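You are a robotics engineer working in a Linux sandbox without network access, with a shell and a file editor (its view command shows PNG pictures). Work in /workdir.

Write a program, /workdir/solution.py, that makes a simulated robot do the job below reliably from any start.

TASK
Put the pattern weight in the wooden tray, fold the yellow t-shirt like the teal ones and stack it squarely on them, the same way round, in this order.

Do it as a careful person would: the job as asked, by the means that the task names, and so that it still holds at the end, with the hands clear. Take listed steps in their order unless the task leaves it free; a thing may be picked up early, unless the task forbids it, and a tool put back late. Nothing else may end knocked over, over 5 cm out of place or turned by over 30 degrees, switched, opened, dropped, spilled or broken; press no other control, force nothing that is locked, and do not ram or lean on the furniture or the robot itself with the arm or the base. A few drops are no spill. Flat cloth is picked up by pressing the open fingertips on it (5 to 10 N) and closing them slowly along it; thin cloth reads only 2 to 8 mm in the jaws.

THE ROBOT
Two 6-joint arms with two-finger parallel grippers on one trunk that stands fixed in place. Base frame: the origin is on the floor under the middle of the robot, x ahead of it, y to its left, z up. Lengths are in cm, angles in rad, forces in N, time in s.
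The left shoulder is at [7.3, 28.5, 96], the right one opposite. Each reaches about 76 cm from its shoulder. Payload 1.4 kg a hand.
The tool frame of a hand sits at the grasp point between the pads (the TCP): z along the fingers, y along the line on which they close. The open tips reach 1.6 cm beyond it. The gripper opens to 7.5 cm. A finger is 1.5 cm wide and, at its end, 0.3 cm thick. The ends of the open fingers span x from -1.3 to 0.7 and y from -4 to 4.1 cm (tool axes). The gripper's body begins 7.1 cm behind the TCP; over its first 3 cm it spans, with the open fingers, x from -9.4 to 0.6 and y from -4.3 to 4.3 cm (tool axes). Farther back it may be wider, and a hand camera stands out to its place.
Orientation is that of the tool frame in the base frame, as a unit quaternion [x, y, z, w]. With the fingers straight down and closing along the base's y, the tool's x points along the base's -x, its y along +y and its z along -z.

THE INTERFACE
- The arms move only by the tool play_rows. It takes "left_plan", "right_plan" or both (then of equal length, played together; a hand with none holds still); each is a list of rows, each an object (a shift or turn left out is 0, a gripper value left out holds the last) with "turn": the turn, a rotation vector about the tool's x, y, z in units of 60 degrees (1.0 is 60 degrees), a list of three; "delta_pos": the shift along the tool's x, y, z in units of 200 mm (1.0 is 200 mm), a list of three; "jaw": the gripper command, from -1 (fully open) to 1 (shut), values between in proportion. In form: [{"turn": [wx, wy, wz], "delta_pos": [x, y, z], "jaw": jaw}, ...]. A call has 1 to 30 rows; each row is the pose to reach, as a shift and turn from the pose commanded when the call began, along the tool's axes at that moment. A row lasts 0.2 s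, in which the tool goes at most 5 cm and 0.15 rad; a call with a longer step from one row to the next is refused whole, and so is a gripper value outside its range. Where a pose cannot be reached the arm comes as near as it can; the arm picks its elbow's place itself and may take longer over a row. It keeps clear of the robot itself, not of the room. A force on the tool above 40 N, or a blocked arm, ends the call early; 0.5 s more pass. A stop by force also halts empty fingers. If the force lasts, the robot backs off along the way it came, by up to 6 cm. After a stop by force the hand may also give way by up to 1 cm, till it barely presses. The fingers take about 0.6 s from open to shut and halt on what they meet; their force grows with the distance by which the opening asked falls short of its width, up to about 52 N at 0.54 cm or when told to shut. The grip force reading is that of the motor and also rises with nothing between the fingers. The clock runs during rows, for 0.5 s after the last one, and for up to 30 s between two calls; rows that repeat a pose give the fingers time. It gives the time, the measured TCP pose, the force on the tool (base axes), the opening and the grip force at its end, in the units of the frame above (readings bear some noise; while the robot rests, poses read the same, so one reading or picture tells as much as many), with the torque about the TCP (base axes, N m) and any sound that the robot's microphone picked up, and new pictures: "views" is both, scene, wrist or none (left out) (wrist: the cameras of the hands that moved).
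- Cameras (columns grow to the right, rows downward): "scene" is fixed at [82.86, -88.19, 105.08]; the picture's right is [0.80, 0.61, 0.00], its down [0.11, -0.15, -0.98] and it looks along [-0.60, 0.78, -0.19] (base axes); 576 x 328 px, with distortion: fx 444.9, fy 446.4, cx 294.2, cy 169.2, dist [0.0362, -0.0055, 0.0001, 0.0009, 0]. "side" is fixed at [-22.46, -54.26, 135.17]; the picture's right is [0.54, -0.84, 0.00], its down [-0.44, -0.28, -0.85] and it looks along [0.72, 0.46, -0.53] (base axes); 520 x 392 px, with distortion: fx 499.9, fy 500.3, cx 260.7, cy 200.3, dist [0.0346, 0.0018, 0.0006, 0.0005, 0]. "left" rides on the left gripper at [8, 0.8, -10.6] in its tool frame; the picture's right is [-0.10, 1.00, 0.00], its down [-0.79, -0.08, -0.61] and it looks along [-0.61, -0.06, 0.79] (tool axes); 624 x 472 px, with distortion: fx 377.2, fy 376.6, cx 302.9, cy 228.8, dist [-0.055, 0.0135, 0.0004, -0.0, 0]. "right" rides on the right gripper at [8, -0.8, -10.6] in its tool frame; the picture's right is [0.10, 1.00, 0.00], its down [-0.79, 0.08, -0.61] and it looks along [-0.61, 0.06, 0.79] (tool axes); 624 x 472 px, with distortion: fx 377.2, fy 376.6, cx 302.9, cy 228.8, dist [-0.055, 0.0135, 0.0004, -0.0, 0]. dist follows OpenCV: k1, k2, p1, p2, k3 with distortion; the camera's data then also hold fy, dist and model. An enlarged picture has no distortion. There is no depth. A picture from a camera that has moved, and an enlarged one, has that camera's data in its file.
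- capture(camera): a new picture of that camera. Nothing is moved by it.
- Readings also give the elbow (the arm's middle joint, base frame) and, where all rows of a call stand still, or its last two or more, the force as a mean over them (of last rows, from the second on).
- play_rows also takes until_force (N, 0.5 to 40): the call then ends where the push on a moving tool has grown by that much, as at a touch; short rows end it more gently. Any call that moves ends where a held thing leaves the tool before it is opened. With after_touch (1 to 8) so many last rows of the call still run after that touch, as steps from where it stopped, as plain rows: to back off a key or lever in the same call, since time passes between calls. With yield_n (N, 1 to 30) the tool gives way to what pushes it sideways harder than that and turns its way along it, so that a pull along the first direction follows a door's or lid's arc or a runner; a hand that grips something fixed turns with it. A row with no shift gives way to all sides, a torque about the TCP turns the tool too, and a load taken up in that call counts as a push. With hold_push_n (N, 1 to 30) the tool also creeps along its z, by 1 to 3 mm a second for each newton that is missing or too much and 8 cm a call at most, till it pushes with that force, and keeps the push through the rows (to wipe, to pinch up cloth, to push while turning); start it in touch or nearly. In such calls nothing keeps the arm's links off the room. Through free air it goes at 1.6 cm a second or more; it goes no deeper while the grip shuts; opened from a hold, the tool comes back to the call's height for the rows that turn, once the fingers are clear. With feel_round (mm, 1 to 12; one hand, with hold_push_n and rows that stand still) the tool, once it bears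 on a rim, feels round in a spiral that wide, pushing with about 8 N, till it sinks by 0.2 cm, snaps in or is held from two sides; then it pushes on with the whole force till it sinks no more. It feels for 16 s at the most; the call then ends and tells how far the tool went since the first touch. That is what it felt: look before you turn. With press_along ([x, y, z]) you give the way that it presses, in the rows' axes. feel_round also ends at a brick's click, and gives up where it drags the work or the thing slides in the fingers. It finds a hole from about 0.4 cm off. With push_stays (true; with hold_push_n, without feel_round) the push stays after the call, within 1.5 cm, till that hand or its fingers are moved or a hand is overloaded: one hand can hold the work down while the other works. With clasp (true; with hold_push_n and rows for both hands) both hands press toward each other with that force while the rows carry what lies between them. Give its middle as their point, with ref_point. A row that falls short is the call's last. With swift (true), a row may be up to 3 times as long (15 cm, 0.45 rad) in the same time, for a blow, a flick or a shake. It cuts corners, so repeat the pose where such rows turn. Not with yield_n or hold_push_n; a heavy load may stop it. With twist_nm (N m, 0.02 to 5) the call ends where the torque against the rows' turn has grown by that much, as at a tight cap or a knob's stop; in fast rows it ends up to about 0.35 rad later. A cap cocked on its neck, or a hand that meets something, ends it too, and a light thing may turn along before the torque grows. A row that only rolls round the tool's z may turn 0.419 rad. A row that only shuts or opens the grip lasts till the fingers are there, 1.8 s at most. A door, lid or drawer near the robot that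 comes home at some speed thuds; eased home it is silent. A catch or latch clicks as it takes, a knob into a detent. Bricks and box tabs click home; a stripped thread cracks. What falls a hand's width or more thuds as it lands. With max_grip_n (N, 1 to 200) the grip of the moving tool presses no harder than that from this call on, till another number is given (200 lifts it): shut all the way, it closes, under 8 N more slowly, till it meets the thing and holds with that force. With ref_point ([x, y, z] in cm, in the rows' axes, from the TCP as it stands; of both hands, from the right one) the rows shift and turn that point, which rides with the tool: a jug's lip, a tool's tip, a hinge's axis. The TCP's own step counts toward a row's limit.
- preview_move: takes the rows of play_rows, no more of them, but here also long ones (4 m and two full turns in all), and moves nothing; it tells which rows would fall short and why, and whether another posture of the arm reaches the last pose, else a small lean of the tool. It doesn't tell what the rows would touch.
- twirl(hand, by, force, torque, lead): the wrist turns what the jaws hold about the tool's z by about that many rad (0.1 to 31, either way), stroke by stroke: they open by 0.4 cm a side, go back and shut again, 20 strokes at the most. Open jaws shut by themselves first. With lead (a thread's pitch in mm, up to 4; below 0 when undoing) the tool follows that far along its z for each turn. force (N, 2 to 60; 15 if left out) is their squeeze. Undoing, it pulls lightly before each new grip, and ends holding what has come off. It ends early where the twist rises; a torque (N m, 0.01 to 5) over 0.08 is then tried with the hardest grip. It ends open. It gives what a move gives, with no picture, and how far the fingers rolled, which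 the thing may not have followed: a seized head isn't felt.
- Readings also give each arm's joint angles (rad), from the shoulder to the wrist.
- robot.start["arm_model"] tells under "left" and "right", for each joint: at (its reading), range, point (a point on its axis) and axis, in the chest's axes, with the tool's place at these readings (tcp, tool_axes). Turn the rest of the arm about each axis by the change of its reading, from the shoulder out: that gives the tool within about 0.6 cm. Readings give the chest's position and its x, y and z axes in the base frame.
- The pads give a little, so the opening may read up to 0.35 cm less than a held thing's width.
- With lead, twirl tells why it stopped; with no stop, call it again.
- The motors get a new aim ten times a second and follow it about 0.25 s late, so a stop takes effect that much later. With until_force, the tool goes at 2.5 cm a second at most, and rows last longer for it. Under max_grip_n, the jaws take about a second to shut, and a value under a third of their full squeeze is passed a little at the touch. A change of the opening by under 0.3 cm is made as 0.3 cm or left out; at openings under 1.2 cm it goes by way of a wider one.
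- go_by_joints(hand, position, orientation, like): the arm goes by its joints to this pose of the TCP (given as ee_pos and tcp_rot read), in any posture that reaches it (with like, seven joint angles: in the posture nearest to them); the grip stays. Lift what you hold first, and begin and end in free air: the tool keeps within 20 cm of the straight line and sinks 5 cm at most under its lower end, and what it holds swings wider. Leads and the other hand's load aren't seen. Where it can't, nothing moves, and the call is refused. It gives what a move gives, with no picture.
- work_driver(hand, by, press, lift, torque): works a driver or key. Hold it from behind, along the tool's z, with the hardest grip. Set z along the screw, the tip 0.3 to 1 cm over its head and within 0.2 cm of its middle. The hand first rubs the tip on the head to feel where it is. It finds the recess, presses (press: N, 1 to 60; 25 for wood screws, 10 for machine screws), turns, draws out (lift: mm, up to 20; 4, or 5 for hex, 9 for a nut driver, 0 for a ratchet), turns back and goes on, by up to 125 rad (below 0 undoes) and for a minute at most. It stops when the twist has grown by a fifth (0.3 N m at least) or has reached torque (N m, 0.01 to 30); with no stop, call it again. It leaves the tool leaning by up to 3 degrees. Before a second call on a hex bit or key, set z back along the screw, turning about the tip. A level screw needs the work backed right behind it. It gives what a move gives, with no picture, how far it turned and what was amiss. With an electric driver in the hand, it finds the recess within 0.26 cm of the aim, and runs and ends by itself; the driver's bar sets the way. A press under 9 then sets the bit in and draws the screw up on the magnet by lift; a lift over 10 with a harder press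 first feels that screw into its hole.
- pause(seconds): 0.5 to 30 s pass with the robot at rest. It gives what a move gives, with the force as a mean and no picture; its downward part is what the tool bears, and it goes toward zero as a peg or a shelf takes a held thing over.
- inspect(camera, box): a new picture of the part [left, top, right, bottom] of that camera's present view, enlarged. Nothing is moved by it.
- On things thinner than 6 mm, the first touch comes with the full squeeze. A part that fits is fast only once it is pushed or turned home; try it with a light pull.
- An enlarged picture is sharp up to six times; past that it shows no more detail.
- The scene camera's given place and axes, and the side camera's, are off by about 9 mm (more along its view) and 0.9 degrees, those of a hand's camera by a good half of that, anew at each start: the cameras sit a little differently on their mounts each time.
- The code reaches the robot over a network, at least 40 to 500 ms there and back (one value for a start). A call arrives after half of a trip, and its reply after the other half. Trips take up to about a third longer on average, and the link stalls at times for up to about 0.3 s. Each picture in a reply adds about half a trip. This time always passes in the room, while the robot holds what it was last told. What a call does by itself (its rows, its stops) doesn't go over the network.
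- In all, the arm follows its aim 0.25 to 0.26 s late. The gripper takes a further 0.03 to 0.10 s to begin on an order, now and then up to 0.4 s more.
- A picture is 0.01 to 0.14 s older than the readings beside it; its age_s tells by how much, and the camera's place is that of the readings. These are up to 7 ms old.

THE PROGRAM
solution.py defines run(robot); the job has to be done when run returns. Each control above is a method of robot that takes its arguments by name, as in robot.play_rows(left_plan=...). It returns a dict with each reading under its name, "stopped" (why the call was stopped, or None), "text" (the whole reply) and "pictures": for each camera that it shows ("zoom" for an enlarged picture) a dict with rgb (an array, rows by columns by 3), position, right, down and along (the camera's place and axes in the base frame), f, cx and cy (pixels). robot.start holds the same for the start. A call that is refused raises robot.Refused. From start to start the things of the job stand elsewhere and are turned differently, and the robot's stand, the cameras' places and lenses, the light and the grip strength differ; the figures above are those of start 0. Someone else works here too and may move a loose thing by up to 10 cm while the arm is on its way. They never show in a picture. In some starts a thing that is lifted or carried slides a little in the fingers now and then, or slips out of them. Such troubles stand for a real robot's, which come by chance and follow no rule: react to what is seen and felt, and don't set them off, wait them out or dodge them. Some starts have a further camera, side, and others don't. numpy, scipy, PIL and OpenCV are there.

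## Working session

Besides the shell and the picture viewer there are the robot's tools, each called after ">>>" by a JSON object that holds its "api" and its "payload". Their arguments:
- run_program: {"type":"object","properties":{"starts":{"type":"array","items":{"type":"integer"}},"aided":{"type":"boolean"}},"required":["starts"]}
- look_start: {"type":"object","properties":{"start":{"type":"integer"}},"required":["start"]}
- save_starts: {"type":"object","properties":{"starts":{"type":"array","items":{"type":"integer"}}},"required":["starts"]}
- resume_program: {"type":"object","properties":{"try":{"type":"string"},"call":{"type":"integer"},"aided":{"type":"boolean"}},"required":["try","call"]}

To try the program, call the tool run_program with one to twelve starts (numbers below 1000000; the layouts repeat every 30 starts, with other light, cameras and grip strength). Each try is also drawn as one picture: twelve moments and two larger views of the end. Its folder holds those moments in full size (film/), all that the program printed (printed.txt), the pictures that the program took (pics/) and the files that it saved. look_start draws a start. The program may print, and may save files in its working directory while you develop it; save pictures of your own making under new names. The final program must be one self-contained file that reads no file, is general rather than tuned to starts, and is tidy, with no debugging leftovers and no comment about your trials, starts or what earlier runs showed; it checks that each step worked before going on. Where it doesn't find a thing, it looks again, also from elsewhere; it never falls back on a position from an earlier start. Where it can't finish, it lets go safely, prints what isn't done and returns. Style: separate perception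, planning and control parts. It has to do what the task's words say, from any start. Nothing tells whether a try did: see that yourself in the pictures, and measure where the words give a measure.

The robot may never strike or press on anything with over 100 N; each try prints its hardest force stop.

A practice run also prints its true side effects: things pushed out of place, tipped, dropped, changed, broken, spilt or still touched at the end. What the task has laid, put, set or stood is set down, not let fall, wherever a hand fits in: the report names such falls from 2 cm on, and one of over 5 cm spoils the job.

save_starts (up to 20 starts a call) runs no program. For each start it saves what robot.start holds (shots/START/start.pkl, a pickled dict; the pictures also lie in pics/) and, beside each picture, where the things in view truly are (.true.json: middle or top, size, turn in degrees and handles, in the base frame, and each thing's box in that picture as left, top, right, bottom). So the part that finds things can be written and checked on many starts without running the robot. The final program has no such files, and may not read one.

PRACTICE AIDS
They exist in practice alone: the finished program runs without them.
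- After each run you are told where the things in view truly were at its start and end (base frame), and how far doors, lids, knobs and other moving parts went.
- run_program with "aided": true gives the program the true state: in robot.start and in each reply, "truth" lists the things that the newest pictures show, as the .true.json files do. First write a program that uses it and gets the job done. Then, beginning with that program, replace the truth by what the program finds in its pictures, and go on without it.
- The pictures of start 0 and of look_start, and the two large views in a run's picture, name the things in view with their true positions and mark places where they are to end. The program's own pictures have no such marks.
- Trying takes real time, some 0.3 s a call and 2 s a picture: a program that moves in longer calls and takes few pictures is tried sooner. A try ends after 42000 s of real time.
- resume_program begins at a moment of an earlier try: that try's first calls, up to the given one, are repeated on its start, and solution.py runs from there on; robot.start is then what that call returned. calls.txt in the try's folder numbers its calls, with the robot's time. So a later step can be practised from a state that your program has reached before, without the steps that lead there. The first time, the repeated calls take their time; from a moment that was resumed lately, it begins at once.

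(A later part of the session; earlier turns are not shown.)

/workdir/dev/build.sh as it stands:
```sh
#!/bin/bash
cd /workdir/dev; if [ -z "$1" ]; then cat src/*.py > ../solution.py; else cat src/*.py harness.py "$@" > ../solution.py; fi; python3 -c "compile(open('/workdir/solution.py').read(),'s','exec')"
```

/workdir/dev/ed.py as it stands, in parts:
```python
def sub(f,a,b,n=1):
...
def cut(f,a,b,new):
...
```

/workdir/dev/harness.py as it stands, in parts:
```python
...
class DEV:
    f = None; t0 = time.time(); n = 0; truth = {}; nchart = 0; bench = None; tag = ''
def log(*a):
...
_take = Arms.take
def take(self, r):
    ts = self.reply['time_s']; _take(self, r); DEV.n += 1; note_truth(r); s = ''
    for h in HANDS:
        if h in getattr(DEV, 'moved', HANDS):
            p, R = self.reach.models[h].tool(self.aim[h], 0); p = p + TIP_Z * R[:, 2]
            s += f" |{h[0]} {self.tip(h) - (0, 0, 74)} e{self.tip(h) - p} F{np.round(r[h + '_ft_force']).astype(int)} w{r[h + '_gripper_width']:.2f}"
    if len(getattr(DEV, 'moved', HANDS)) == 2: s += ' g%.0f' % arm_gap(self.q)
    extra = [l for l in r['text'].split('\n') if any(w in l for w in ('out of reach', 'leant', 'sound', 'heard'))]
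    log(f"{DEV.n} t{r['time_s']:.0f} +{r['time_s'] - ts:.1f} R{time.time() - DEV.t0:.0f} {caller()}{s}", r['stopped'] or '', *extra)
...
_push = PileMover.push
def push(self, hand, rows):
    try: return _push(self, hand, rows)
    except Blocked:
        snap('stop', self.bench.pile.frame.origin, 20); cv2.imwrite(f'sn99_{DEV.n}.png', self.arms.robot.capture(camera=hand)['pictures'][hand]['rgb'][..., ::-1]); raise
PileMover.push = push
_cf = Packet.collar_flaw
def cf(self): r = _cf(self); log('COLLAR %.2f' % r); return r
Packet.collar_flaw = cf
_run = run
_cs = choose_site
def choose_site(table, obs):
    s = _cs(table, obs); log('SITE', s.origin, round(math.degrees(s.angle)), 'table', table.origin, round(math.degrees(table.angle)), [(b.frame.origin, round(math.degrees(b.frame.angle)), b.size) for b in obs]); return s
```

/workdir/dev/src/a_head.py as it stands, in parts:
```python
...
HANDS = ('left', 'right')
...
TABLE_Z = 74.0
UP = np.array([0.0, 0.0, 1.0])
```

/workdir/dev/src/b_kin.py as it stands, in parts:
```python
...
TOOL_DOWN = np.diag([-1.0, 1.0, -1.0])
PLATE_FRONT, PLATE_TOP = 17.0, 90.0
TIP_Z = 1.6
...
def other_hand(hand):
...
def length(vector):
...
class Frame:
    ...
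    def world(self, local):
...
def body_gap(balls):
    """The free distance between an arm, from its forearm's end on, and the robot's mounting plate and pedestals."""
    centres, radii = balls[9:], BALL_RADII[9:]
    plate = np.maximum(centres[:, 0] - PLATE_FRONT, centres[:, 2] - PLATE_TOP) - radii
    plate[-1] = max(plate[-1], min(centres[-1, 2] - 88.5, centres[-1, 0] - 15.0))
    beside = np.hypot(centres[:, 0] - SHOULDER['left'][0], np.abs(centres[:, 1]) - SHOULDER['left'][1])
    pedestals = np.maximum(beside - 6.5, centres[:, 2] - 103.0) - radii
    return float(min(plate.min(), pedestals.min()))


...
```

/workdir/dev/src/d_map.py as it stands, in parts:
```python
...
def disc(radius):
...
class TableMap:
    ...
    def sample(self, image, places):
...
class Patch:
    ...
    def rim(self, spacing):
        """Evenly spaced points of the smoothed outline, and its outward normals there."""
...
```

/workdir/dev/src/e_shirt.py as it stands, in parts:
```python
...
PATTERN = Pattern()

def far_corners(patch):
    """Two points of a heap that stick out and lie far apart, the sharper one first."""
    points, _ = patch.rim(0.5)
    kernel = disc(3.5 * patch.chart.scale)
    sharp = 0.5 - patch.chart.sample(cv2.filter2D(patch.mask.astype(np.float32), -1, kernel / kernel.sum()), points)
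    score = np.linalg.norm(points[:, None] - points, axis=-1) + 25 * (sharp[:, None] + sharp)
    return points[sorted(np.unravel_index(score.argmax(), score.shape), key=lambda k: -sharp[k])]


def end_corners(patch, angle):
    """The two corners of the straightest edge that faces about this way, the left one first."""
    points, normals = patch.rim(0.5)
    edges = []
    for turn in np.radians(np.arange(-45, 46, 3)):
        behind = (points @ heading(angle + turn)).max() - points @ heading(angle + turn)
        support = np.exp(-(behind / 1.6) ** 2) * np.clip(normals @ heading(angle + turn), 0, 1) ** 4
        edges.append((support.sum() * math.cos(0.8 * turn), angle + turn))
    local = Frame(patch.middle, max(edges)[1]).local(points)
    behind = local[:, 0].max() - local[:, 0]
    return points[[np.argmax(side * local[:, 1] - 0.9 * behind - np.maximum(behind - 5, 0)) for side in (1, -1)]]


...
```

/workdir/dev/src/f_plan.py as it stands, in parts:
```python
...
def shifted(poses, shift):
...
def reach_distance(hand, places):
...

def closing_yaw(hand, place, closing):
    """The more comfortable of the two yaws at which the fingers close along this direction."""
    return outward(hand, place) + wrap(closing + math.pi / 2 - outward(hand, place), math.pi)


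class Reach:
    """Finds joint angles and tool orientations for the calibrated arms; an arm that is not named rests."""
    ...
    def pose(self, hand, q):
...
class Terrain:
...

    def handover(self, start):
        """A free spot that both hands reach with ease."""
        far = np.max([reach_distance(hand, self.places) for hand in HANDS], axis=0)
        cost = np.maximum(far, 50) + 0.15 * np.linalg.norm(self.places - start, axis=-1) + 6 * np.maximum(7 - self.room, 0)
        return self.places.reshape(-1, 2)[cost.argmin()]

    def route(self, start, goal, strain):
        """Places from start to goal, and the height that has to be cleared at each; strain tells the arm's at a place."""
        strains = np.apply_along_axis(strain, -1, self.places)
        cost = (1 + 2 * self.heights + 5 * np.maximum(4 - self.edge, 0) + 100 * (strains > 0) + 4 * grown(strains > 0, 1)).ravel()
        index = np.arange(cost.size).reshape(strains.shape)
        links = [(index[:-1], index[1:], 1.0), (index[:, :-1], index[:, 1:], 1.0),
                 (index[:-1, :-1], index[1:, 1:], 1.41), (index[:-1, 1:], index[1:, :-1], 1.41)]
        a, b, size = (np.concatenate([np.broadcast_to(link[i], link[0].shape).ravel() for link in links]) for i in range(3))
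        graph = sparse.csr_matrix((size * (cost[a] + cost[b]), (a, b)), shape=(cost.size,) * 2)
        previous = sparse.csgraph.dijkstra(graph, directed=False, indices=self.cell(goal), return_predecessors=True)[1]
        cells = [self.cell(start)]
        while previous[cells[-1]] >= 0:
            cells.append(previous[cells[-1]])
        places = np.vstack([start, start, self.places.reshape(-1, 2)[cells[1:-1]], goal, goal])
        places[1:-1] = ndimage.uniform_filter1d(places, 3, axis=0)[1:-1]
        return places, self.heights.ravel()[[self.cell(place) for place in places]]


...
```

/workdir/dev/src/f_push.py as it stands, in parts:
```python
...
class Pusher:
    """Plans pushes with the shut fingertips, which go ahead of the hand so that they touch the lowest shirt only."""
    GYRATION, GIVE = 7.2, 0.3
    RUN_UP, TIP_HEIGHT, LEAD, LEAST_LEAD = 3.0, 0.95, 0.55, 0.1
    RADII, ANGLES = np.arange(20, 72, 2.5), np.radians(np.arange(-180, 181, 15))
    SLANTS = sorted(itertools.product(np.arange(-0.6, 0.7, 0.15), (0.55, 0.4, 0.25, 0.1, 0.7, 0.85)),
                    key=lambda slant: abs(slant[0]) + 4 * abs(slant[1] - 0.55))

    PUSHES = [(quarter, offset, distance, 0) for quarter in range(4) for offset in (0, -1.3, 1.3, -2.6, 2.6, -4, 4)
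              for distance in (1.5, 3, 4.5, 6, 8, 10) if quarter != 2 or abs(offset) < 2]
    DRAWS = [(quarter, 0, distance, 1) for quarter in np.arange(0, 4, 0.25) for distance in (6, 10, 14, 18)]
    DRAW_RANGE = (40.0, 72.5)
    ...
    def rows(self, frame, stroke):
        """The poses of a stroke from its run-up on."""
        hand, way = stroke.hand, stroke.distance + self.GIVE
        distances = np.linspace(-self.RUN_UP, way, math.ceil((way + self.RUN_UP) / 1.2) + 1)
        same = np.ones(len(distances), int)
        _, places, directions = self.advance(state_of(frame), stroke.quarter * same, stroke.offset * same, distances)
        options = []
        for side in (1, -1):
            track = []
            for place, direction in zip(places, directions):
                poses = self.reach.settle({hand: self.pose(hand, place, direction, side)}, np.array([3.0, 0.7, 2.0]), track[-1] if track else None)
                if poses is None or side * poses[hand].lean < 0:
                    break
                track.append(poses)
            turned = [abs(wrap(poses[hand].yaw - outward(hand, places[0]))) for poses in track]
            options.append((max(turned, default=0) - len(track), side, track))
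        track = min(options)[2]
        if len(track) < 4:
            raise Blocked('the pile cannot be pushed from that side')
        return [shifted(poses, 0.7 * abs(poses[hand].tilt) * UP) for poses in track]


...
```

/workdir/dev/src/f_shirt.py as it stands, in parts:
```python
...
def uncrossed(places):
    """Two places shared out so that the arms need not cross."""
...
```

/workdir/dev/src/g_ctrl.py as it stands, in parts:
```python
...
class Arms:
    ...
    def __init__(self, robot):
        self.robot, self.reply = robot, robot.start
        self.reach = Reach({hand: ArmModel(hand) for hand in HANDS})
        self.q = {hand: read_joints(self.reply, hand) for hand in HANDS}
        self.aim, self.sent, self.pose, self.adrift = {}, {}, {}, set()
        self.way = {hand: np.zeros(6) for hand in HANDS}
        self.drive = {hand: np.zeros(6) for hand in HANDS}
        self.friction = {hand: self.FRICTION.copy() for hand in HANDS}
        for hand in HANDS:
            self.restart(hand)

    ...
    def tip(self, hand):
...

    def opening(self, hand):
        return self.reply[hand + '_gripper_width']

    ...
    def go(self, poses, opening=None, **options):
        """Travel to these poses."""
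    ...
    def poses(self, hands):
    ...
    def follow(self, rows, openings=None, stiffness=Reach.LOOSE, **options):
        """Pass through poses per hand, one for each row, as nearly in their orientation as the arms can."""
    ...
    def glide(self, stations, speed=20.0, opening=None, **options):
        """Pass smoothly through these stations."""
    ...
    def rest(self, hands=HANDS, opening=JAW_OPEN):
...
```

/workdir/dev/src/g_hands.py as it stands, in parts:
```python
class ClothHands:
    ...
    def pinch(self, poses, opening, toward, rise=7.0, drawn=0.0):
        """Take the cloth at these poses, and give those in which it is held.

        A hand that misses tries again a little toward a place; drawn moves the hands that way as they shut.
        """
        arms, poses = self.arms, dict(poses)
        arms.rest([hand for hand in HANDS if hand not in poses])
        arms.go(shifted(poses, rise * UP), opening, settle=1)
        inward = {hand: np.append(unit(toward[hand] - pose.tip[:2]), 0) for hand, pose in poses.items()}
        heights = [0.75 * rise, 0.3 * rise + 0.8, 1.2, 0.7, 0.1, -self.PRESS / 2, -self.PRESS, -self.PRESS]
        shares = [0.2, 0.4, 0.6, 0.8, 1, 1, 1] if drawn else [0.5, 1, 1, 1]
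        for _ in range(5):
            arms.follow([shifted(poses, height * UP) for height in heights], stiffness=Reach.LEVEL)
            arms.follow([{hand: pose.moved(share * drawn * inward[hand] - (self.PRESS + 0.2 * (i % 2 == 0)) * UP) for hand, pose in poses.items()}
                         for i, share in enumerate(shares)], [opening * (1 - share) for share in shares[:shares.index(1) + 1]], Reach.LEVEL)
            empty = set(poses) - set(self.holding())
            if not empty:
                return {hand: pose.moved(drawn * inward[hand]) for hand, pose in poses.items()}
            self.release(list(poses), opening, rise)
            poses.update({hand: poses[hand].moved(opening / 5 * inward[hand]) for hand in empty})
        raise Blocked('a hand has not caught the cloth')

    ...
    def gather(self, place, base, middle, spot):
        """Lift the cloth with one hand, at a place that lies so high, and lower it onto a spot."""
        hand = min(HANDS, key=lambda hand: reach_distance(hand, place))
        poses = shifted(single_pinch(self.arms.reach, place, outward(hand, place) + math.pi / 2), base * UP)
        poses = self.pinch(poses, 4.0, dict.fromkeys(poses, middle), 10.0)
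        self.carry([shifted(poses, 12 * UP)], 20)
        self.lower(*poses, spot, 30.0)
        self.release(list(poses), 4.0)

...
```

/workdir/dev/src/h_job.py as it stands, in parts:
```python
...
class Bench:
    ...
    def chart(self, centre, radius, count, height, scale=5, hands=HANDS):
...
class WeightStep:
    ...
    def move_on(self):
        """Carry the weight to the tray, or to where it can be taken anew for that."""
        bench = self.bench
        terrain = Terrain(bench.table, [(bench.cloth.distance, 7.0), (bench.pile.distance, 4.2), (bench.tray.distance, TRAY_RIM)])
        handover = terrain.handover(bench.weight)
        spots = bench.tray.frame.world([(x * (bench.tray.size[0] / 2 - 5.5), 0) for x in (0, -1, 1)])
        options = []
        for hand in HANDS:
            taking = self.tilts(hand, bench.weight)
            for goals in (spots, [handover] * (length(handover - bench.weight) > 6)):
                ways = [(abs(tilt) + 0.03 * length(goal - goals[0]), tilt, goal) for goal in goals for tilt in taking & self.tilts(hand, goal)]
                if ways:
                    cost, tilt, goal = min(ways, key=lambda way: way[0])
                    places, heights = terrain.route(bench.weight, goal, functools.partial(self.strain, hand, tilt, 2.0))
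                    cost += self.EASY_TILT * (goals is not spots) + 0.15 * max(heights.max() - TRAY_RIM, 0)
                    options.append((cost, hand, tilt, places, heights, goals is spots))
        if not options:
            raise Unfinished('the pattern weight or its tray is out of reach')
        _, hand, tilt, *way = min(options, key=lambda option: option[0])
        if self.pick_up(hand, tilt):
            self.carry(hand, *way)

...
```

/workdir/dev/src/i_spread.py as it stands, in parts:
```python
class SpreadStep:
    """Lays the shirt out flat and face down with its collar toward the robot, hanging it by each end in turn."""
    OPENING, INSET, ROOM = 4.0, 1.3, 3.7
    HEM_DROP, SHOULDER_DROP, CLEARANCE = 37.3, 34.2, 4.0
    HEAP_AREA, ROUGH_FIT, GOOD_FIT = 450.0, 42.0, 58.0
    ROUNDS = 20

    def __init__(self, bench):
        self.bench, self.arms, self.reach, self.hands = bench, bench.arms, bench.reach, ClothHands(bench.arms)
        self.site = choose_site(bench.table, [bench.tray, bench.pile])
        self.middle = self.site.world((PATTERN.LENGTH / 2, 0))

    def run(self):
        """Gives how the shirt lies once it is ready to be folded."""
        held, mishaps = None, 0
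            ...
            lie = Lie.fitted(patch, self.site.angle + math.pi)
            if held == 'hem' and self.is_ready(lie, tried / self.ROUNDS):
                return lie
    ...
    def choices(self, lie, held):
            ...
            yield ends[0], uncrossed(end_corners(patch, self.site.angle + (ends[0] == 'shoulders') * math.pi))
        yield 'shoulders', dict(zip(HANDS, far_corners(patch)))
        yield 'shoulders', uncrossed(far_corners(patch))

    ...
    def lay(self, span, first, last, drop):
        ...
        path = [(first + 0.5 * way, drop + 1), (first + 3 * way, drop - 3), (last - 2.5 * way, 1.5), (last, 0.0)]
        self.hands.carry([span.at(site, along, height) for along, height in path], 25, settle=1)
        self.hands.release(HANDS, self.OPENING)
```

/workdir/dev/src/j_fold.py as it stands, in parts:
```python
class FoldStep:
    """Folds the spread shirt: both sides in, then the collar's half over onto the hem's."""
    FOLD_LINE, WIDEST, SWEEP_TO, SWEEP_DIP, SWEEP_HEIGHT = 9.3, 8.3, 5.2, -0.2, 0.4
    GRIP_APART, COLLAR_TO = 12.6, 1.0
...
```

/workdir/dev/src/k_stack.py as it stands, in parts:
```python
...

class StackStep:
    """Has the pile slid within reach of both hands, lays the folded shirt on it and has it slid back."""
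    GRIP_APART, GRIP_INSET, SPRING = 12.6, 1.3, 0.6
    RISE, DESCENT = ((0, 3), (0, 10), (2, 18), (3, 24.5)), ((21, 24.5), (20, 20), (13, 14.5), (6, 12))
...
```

```bash
cd /workdir; cut -c1-230 runs/038_start34/log.txt
```

```text
(13, 44.8) -0.4 1.0 gap -6.0 jm 0.80 left hand would fall short: row 3 (row 3: the arm would meet the robot's body; short by 10.8 cm and 0.0 rad; another posture of the arm reaches the last pose)
(13, 44.8) -0.2 1.0 gap -6.6 jm 0.64 left hand would fall short: row 3 (row 3: the arm would meet the robot's body; short by 11.0 cm and 0.0 rad; another posture of the arm reaches the last pose)
(13, 44.8) 0 1.0 gap -7.4 jm 0.44 left hand would fall short: row 3 (row 3: the arm would meet the robot's body; short by 11.0 cm and 0.0 rad; no clear posture reaches the last pose from here; it does with the tool turned by [-0.2
(13, 44.8) 0.2 1.0 gap -8.2 jm 0.24 left hand would fall short: row 3 (row 3: the arm would meet the robot's body; short by 16.5 cm and 0.0 rad; no clear posture reaches the last pose from here; it does with the tool turned by [-0
(13, 44.8) 0.4 1.0 gap -8.5 jm 0.04 left hand would fall short: row 2, 3 (row 2: the arm would meet the robot's body; short by 0.9 cm and 0.017 rad; no clear posture reaches the last pose from here)
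(15.9, 47.7) -0.4 1.0 gap -2.9 jm 0.70 every row is in reach
(15.9, 47.7) -0.2 1.0 gap -3.3 jm 0.81 every row is in reach
(15.9, 47.7) 0 1.0 gap -4.2 jm 0.60 every row is in reach
(15.9, 47.7) 0.2 1.0 gap -5.2 jm 0.39 left hand would fall short: row 3 (row 3: the arm would meet the robot's body; short by 2.0 cm and 0.0 rad; no clear posture reaches the last pose from here; it does with the tool turned by [-
(15.9, 47.7) 0.4 1.0 gap -6.2 jm 0.18 left hand would fall short: row 3 (row 3: the arm would meet the robot's body; short by 15.6 cm and 0.0 rad; no clear posture reaches the last pose from here; it does with the tool turned by [
(17.3, 49.1) -0.4 1.0 gap -1.4 jm 0.65 every row is in reach
(17.3, 49.1) -0.2 1.0 gap -1.9 jm 0.88 every row is in reach
(17.3, 49.1) 0 1.0 gap -3.2 jm 0.68 every row is in reach
(17.3, 49.1) 0.2 1.0 gap -4.6 jm 0.47 left hand would fall short: row 3 (row 3: the arm would meet the robot's body; short by 0.9 cm and 0.0 rad; no clear posture reaches the last pose from here; it does with the tool turned by [-
(17.3, 49.1) 0.4 1.0 gap -5.8 jm 0.26 left hand would fall short: row 3 (row 3: the arm would meet the robot's body; short by 5.1 cm and 0.0 rad; no clear posture reaches the last pose from here; it does with the tool turned by [-
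(18.7, 50.5) -0.4 1.0 gap 0.1 jm 0.60 left hand would fall short: row 2 (row 2: joint 4 at its end (1 is at the shoulder); short by 1.9 cm and 0.07 rad; another posture of the arm reaches the last pose)
(18.7, 50.5) -0.2 1.0 gap -0.4 jm 0.84 every row is in reach
(18.7, 50.5) 0 1.0 gap -1.9 jm 0.77 every row is in reach
(18.7, 50.5) 0.2 1.0 gap -3.3 jm 0.55 left hand would fall short: row 3 (row 3: the arm would meet the robot's body; short by 0.9 cm and 0.0 rad; no clear posture reaches the last pose from here; it does with the tool turned by [-
(18.7, 50.5) 0.4 1.0 gap -5.0 jm 0.33 left hand would fall short: row 3 (row 3: the arm would meet the robot's body; short by 3.2 cm and 0.0 rad; no clear posture reaches the last pose from here; it does with the tool turned by [-
(20.1, 51.9) -0.4 1.0 gap 1.2 jm 0.54 left hand would fall short: row 2 (row 2: joint 4 at its end (1 is at the shoulder); short by 2.9 cm and 0.14 rad; another posture of the arm reaches the last pose)
(20.1, 51.9) -0.2 1.0 gap 0.4 jm 0.80 every row is in reach
(20.1, 51.9) 0 1.0 gap -0.9 jm 0.86 every row is in reach
(20.1, 51.9) 0.2 1.0 gap -2.7 jm 0.63 left hand would fall short: row 3 (row 3: the arm would meet the robot's body; short by 0.9 cm and 0.0 rad; no clear posture reaches the last pose from here; it does with the tool turned by [-
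(20.1, 51.9) 0.4 1.0 gap -5.0 jm 0.41 left hand would fall short: row 3 (row 3: the arm would meet the robot's body; short by 3.2 cm and 0.0 rad; no clear posture reaches the last pose from here; it does with the tool turned by [-
(22, 46) -0.4 1.0 gap 1.2 jm 0.64 every row is in reach
(22, 46) -0.2 1.0 gap 0.4 jm 0.87 every row is in reach
(22, 46) 0 1.0 gap -0.9 jm 0.70 every row is in reach
(22, 46) 0.2 1.0 gap -2.7 jm 0.49 left hand would fall short: row 3 (row 3: the arm would meet the robot's body; short by 0.9 cm and 0.0 rad; no clear posture reaches the last pose from here; it does with the tool turned by [-0.26
(22, 46) 0.4 1.0 gap -5.0 jm 0.27 left hand would fall short: row 3 (row 3: the arm would meet the robot's body; short by 3.2 cm and 0.0 rad; no clear posture reaches the last pose from here; it does with the tool turned by [-0.36
(22, 42) -0.4 1.0 gap 1.2 jm 0.71 every row is in reach
(22, 42) -0.2 1.0 gap 0.4 jm 0.80 every row is in reach
(22, 42) 0 1.0 gap -0.9 jm 0.59 every row is in reach
(22, 42) 0.2 1.0 gap -2.7 jm 0.38 left hand would fall short: row 3 (row 3: the arm would meet the robot's body; short by 0.7 cm and 0.0 rad; no clear posture reaches the last pose from here; it does with the tool turned by [-0.26
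(22, 42) 0.4 1.0 gap -5.0 jm 0.17 left hand would fall short: row 3 (row 3: the arm would meet the robot's body; short by 16.0 cm and 0.0 rad; no clear posture reaches the last pose from here; it does with the tool turned by [-0.3
(24, 38) -0.4 1.0 gap 1.8 jm 0.71 every row is in reach
(24, 38) -0.2 1.0 gap 0.4 jm 0.79 every row is in reach
(24, 38) 0 1.0 gap -0.9 jm 0.58 every row is in reach
(24, 38) 0.2 1.0 gap -2.7 jm 0.37 left hand would fall short: row 3 (row 3: the arm would meet the robot's body; short by 0.7 cm and 0.0 rad; no clear posture reaches the last pose from here; it does with the tool turned by [-0.24
(24, 38) 0.4 1.0 gap -5.0 jm 0.16 left hand would fall short: row 3 (row 3: the arm would meet the robot's body; short by 16.5 cm and 0.0 rad; no clear posture reaches the last pose from here; it does with the tool turned by [-0.2
(12, 52) -0.4 1.0 gap -8.4 jm 0.63 left hand would fall short: row 2 (row 2: joint 4 at its end (1 is at the shoulder); short by 0.9 cm and 0.035 rad; another posture of the arm reaches the last pose)
(12, 52) -0.2 1.0 gap -8.8 jm 0.87 every row is in reach
(12, 52) 0 1.0 gap -8.9 jm 0.71 every row is in reach
(12, 52) 0.2 1.0 gap -8.7 jm 0.49 left hand would fall short: row 3 (row 3: the arm would meet the robot's body; short by 0.7 cm and 0.0 rad; no clear posture reaches the last pose from here; it does with the tool turned by [-0.22
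(12, 52) 0.4 1.0 gap -8.7 jm 0.28 left hand would fall short: row 3 (row 3: the arm would meet the robot's body; short by 5.2 cm and 0.0 rad; no clear posture reaches the last pose from here; it does with the tool turned by [-0.45
(8, 55) -0.4 1.0 gap -12.2 jm 0.57 left hand would fall short: row 2 (row 2: joint 4 at its end (1 is at the shoulder); short by 3.7 cm and 0.14 rad; another posture of the arm reaches the last pose)
(8, 55) -0.2 1.0 gap -12.3 jm 0.82 every row is in reach
(8, 55) 0 1.0 gap -12.4 jm 0.81 every row is in reach
(8, 55) 0.2 1.0 gap -12.5 jm 0.59 every row is in reach
(8, 55) 0.4 1.0 gap -12.6 jm 0.37 left hand would fall short: row 3 (row 3: the arm would meet the robot's body; short by 3.8 cm and 0.0 rad; no clear posture reaches the last pose from here; it does with the tool turned by [-0.26
```

```bash
cd /workdir/dev; cat t28.py; python3 t28.py 037 | cut -c1-260; cat ed.py; cat dg.py
```

```text
import re,glob,sys,numpy as np
for d in sorted(glob.glob(f'../runs/{sys.argv[1]}_start*')):
    try: L=open(d+'/log.txt').read().split('\n')
    except: continue
    Z={'l':[],'r':[]};P=[];G=[]
    for l in L:
        for h,p,w in re.findall(r'\|([lr]) \[([^\]]*)\] e\[[^\]]*\] F\[[^\]]*\] w([\d.]+)',l):
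            p=np.array(p.split(),float)
            if 'pinch/follow' in l and float(w)>2 and p[2]<2: Z[h].append(p[2])
            if 'push/follow' in l: P.append(p[2])
            if 'push/glide' in l and p[2]<4: G.append(p[2])
    if P: print(d[8:],*['%s %.1f %.1f %.1f'%(h,*np.percentile(z,[10,50,90])) for h,z in Z.items()],'| push start %.1f %.1f %.1f'%tuple(np.percentile(G,[0,50,100])),'end %.1f %.1f %.1f'%tuple(np.percentile(P,[0,50,100])))
037_start36 l -0.1 0.2 0.4 r 0.1 0.5 0.9 | push start 0.7 1.5 1.7 end 0.7 1.2 1.9
037_start37 l 0.1 0.3 0.6 r -0.2 0.1 0.4 | push start 1.0 1.1 1.5 end 0.2 0.7 1.7
037_start45 l -0.6 -0.3 -0.0 r -0.3 -0.2 0.2 | push start 0.8 1.0 1.7 end 0.3 0.5 1.0
037_start47 l 0.3 0.7 1.1 r 0.1 0.2 0.5 | push start 1.0 1.2 1.6 end 0.6 0.9 1.6
037_start48 l -0.2 -0.0 0.2 r -0.4 -0.3 0.0 | push start 0.4 0.9 1.9 end 0.3 1.4 1.9
037_start50 l -0.1 0.1 0.4 r -0.4 -0.3 0.0 | push start 1.1 1.4 1.8 end 0.1 1.1 2.0
037_start52 l 0.1 0.4 0.7 r -0.1 0.3 0.5 | push start 0.6 1.1 1.6 end 0.3 0.8 1.3
037_start54 l -0.4 -0.2 0.0 r -0.6 -0.4 -0.0 | push start 0.9 1.1 1.5 end 0.7 0.7 1.7
037_start57 l -0.1 0.1 0.4 r 0.1 0.3 0.8 | push start 0.7 1.1 1.6 end 0.4 0.6 1.1
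037_start59 l 0.1 0.5 1.0 r -0.1 0.1 0.8 | push start 0.7 1.2 1.6 end 0.4 0.8 1.3
def sub(f,a,b,n=1):
    f=f if '/' in f or f in('harness.py','y2.py') else 'src/'+f
    s=open(f).read(); assert a in s,(f,a); open(f,'w').write(s.replace(a,b,n))
def cut(f,a,b,new):
    f=f if '/' in f or f in('harness.py','y2.py') else 'src/'+f
    s=open(f).read(); i=s.index(a); j=s.index(b,i+1) if b else len(s); open(f,'w').write(s[:i]+new+s[j:])
# compact story per start
import sys,glob,re
run=sys.argv[1]
for d in ([f'../runs/{run}_start{k}' for k in sys.argv[2:]] or sorted(glob.glob(f'../runs/{run}_start*'),key=lambda s:int(s.split('start')[1]))):
    s='';n=0;ch=0;p=0;turns=0
    for l in open(d+'/log.txt'):
        w=l.split(' ')[0];v=re.findall(r'-?\d+\.?\d*',l)
        if w=='CHART': ch=int(l[8:10])
        if w=='LIE': n+=1;continue
        if w=='PLAN': p+=1;continue
        if w in('MARK','BLOCKED','FLAWS','PACKET','END','Traceback'):
            if n: s+=f' L{n}';n=0
            if p: s+=f' P{p}';p=0
        if w=='MARK': s+=f' F@{ch}';turns=0
        if w=='TURN':
            turns+=1
            if turns>2: s+=' T%s(%d,%s)'%(v[0],float(v[1]),v[2])
        if w=='SWEEP': s+=' s%d'%float(v[0])
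        if w=='FLAWS': s+=' <%d: %sx%s q%s j%s n%s y%s>'%(ch,v[0],v[1],v[4],v[5],v[6][3:],v[8])
        if w=='STACK': s+=' S%s'%v[0]
        if w=='BLOCKED': s+=' !%s/%s@%d'%(re.search(r'left the tool|left a hand|out of reach|force|not caught|meet|room|pushed|$',l)[0].replace(' ','_'),prev,ch)
        if w=='Traceback': s+=' EXC'
        if w.isdigit():
            c=l.split(' ')[4].split('/')
        if w=='PINCH' or w=='PLAN': pass
        prev={'PINCH':locals().get('prev'),'LOOK':'spr','TURN':'turn','SWEEP':'sweep','PROFILE':'roll','PACKET':'draw','PILE':'push'}.get(w,locals().get('prev'))
    print(d.split('start')[1]+':',s)
```

```bash
cd /workdir/dev; cp -r src src_v7; python3 - <<'E'
from ed import *
sub('b_kin.py','PLATE_FRONT, PLATE_TOP = 17.0, 90.0','PLATE_FRONT, PLATE_END, PLATE_TOP = 17.0, 43.0, 90.0')
cut('b_kin.py','    plate = np.maximum(centres[:, 0]','    beside =','''    plate = np.max([centres[:, 0] - PLATE_FRONT, np.abs(centres[:, 1]) - PLATE_END, centres[:, 2] - PLATE_TOP], axis=0) - radii
    plate[-1] = max(plate[-1], min(centres[-1, 2] - 87.0, max(centres[-1, 0] - 15.0, abs(centres[-1, 1]) - 41.0)))
''')
# handover
cut('f_plan.py','    def handover(self','    def route','''    def handover(self, start, goal):
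        """A free spot that is reached with ease by the hands that are nearest to start and goal."""
        hands = {nearest_hand(start), nearest_hand(goal)}
        far = np.max([reach_distance(hand, self.places) for hand in hands], axis=0, initial=50 if len(hands) == 2 else 36)
        cost = far + 0.15 * np.linalg.norm(self.places - start, axis=-1) + 6 * np.maximum(7 - self.room, 0)
        return self.places.reshape(-1, 2)[cost.argmin()]

''')
sub('f_plan.py','def closing_yaw(','''def nearest_hand(place):
    return min(HANDS, key=lambda hand: reach_distance(hand, place))


def closing_yaw(''')
sub('g_hands.py','hand = min(HANDS, key=lambda hand: reach_distance(hand, place))','hand = nearest_hand(place)')
sub('h_job.py','terrain.handover(bench.weight)','terrain.handover(bench.weight, bench.tray.frame.origin)')
# spread loop
cut('e_shirt.py','def far_corners','def end_corners','''def far_corners(patch, last_held):
    """Two points of a heap that stick out and lie far apart, the sharper one first, but not both where it was last held."""
    points, _ = patch.rim(0.5)
    kernel = disc(3.5 * patch.chart.scale)
    sharp = 0.5 - patch.chart.sample(cv2.filter2D(patch.mask.astype(np.float32), -1, kernel / kernel.sum()), points)
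    tried = np.array([any(length(point - place) < 7 for place in last_held) for point in points])
    score = np.linalg.norm(points[:, None] - points, axis=-1) + 25 * (sharp[:, None] + sharp) - 30 * (tried[:, None] & tried)
    return points[sorted(np.unravel_index(score.argmax(), score.shape), key=lambda k: -sharp[k])]


''')
sub('i_spread.py','''        yield 'shoulders', dict(zip(HANDS, far_corners(patch)))
        yield 'shoulders', uncrossed(far_corners(patch))''','''        yield 'shoulders', dict(zip(HANDS, far_corners(patch, self.last_held)))
        yield 'shoulders', uncrossed(far_corners(patch, self.last_held))''')
sub('i_spread.py','self.middle = self.site.world((PATTERN.LENGTH / 2, 0))','self.middle, self.last_held = self.site.world((PATTERN.LENGTH / 2, 0)), []')
sub('i_spread.py','''along, height in path], 25, settle=1)
''','''along, height in path], 25, settle=1)
        self.last_held = [self.arms.tip(hand)[:2] for hand in HANDS]
''')
sub('i_spread.py','ROUNDS = 20','ROUNDS = 30')
sub('i_spread.py','tried / self.ROUNDS)','min(tried / 20, 1))')
# push height
sub('g_ctrl.py','''        self.friction = {hand''','''        self.touches = {hand: [0.0] for hand in HANDS}
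        self.friction = {hand''')
sub('g_ctrl.py','''    def opening(self''','''    def note_touch(self, hands):
        """Remember how high these hands read while they are pressed on the table."""
        for hand in hands:
            self.touches[hand].append(self.tip(hand)[2] - TABLE_Z)

    def felt_table(self, hand):
        return float(np.clip(np.median(self.touches[hand]), -0.7, 0.7))

    def opening(self''')
sub('g_hands.py','''for height in heights], stiffness=Reach.LEVEL)
''','''for height in heights], stiffness=Reach.LEVEL)
            arms.note_touch(poses)
''')
sub('f_push.py','3.0, 0.95, 0.55, 0.1','3.0, 0.65, 0.55, 0.1')
sub('f_push.py','0.7 * abs(poses[hand].tilt)','0.5 * abs(poses[hand].tilt)')
cut('k_stack.py','    def push(self','\n\nclass StackStep','''    def push(self, hand, rows):
        """Play a stroke just above the table, bit by bit so as to keep the fingertips from rising."""
        arms, back, trim = self.arms, rows[-3][hand].tip - rows[-1][hand].tip, 0.0
        rows = [shifted(poses, arms.felt_table(hand) * UP) for poses in rows]
        arms.rest([other_hand(hand)])
        arms.go(shifted(rows[0], 10 * UP), 0.0, settle=1)
        arms.glide(rows[:1], 14)
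        for bit in np.split(rows[1:], range(2, len(rows) - 2, 3)):
            arms.follow([shifted(poses, trim * UP) for poses in bit])
            trim = np.clip(0.3 * trim + 0.7 * (arms.pose[hand].tip[2] - arms.tip(hand)[2]), -0.7, 0.4)
        arms.glide([shifted(rows[-1], back), shifted(rows[-1], back + 10 * UP)], 15)
''')
sub('j_fold.py','= 9.3, 8.3,','= 8.8, 8.3,')
sub('harness.py','''    ts = self.reply['time_s']; _take(self, r)''','''    if r['time_s'] > DEV.cap: raise TimeoutError('cap')
    ts = self.reply['time_s']; _take(self, r)''')
sub('harness.py',"tag = ''","tag = ''; cap = 1100")
E
./build.sh y7.py; cat dry.sh; time ./dry.sh 4 23 0 17; for k in 4 23 0 17; do grep -E "BLOCKED|Trace|Error|SITE" ../tmp/fake$k/log.txt | head; done
```

```text
#!/bin/bash
cd /workdir/dev; for k in "$@"; do (timeout 280 python3 fake.py $k | tr '\n' ' '; echo; grep -E "BLOCK|Trace|Error" ../tmp/fake$k/log.txt | sort | uniq -c | cut -c1-150 | head -5) > ../tmp/dry$k.txt 2>&1 & done; wait; for k in "$@"; do cut -c1-400 ../tmp/dry$k.txt; done
Done. real 55 4 393.8000000000003 
Done. real 58 23 421.6000000000001 
Done. real 60 0 467.19999999999976 
Done. real 63 17 416.6000000000001 
SITE [28. 39.] -30 table [16.  15.5] 44 [(array([16.8, 48.3]), 45, array([14.4, 12.4])), (array([66.,  2.]), 77, array([18.2, 17.9]))]
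SITE [28. 39.] -30 table [16.  15.5] 44 [(array([16.8, 48.3]), 45, array([14.4, 12.4])), (array([66.,  2.]), 77, array([18.2, 17.9]))]
SITE [28. 39.] -30 table [16.  15.5] 44 [(array([16.8, 48.3]), 45, array([14.4, 12.4])), (array([66.,  2.]), 77, array([18.2, 17.9]))]
SITE [31.  34.5] -40 table [17.2 16.3] 44 [(array([18.1, 47.4]), 46, array([14.3, 12. ])), (array([69.4,  1.4]), 46, array([18.6, 17.5]))]
SITE [31.  34.5] -40 table [17.2 16.3] 44 [(array([18.1, 47.4]), 46, array([14.3, 12. ])), (array([69.4,  1.4]), 46, array([18.6, 17.5]))]
SITE [31.  34.5] -40 table [17.2 16.3] 44 [(array([18.1, 47.4]), 46, array([14.3, 12. ])), (array([69.4,  1.4]), 46, array([18.6, 17.5]))]
SITE [ 30.  -16.5] 10 table [27.7  0.5] 1 [(array([48.8, 12.7]), 180, array([18.3, 11.9])), (array([ 55.8, -59.5]), 154, array([18.3, 16.2]))]
SITE [ 30.  -16.5] 10 table [27.7  0.5] 1 [(array([48.8, 12.7]), 180, array([18.3, 11.9])), (array([ 55.8, -59.5]), 154, array([18.3, 16.2]))]
SITE [ 30.  -16.5] 10 table [27.7  0.5] 1 [(array([48.8, 12.7]), 180, array([18.3, 11.9])), (array([ 55.8, -59.5]), 154, array([18.3, 16.2]))]
SITE [ 31.  -34.5] 40 table [ 15.2 -15.5] -46 [(array([63.3,  1.2]), 134, array([18.9, 12.3])), (array([ 25.4, -53.3]), 172, array([18.3, 17.8]))]
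SITE [ 31.  -34.5] 40 table [ 15.2 -15.5] -46 [(array([63.3,  1.2]), 134, array([18.9, 12.3])), (array([ 25.4, -53.3]), 172, array([18.3, 17.8]))]
SITE [ 31.  -34.5] 40 table [ 15.2 -15.5] -46 [(array([63.3,  1.2]), 134, array([18.9, 12.3])), (array([ 25.4, -53.3]), 172, array([18.3, 17.8]))]
real	1m8.933s
user	2m10.156s
sys	0m3.506s
```

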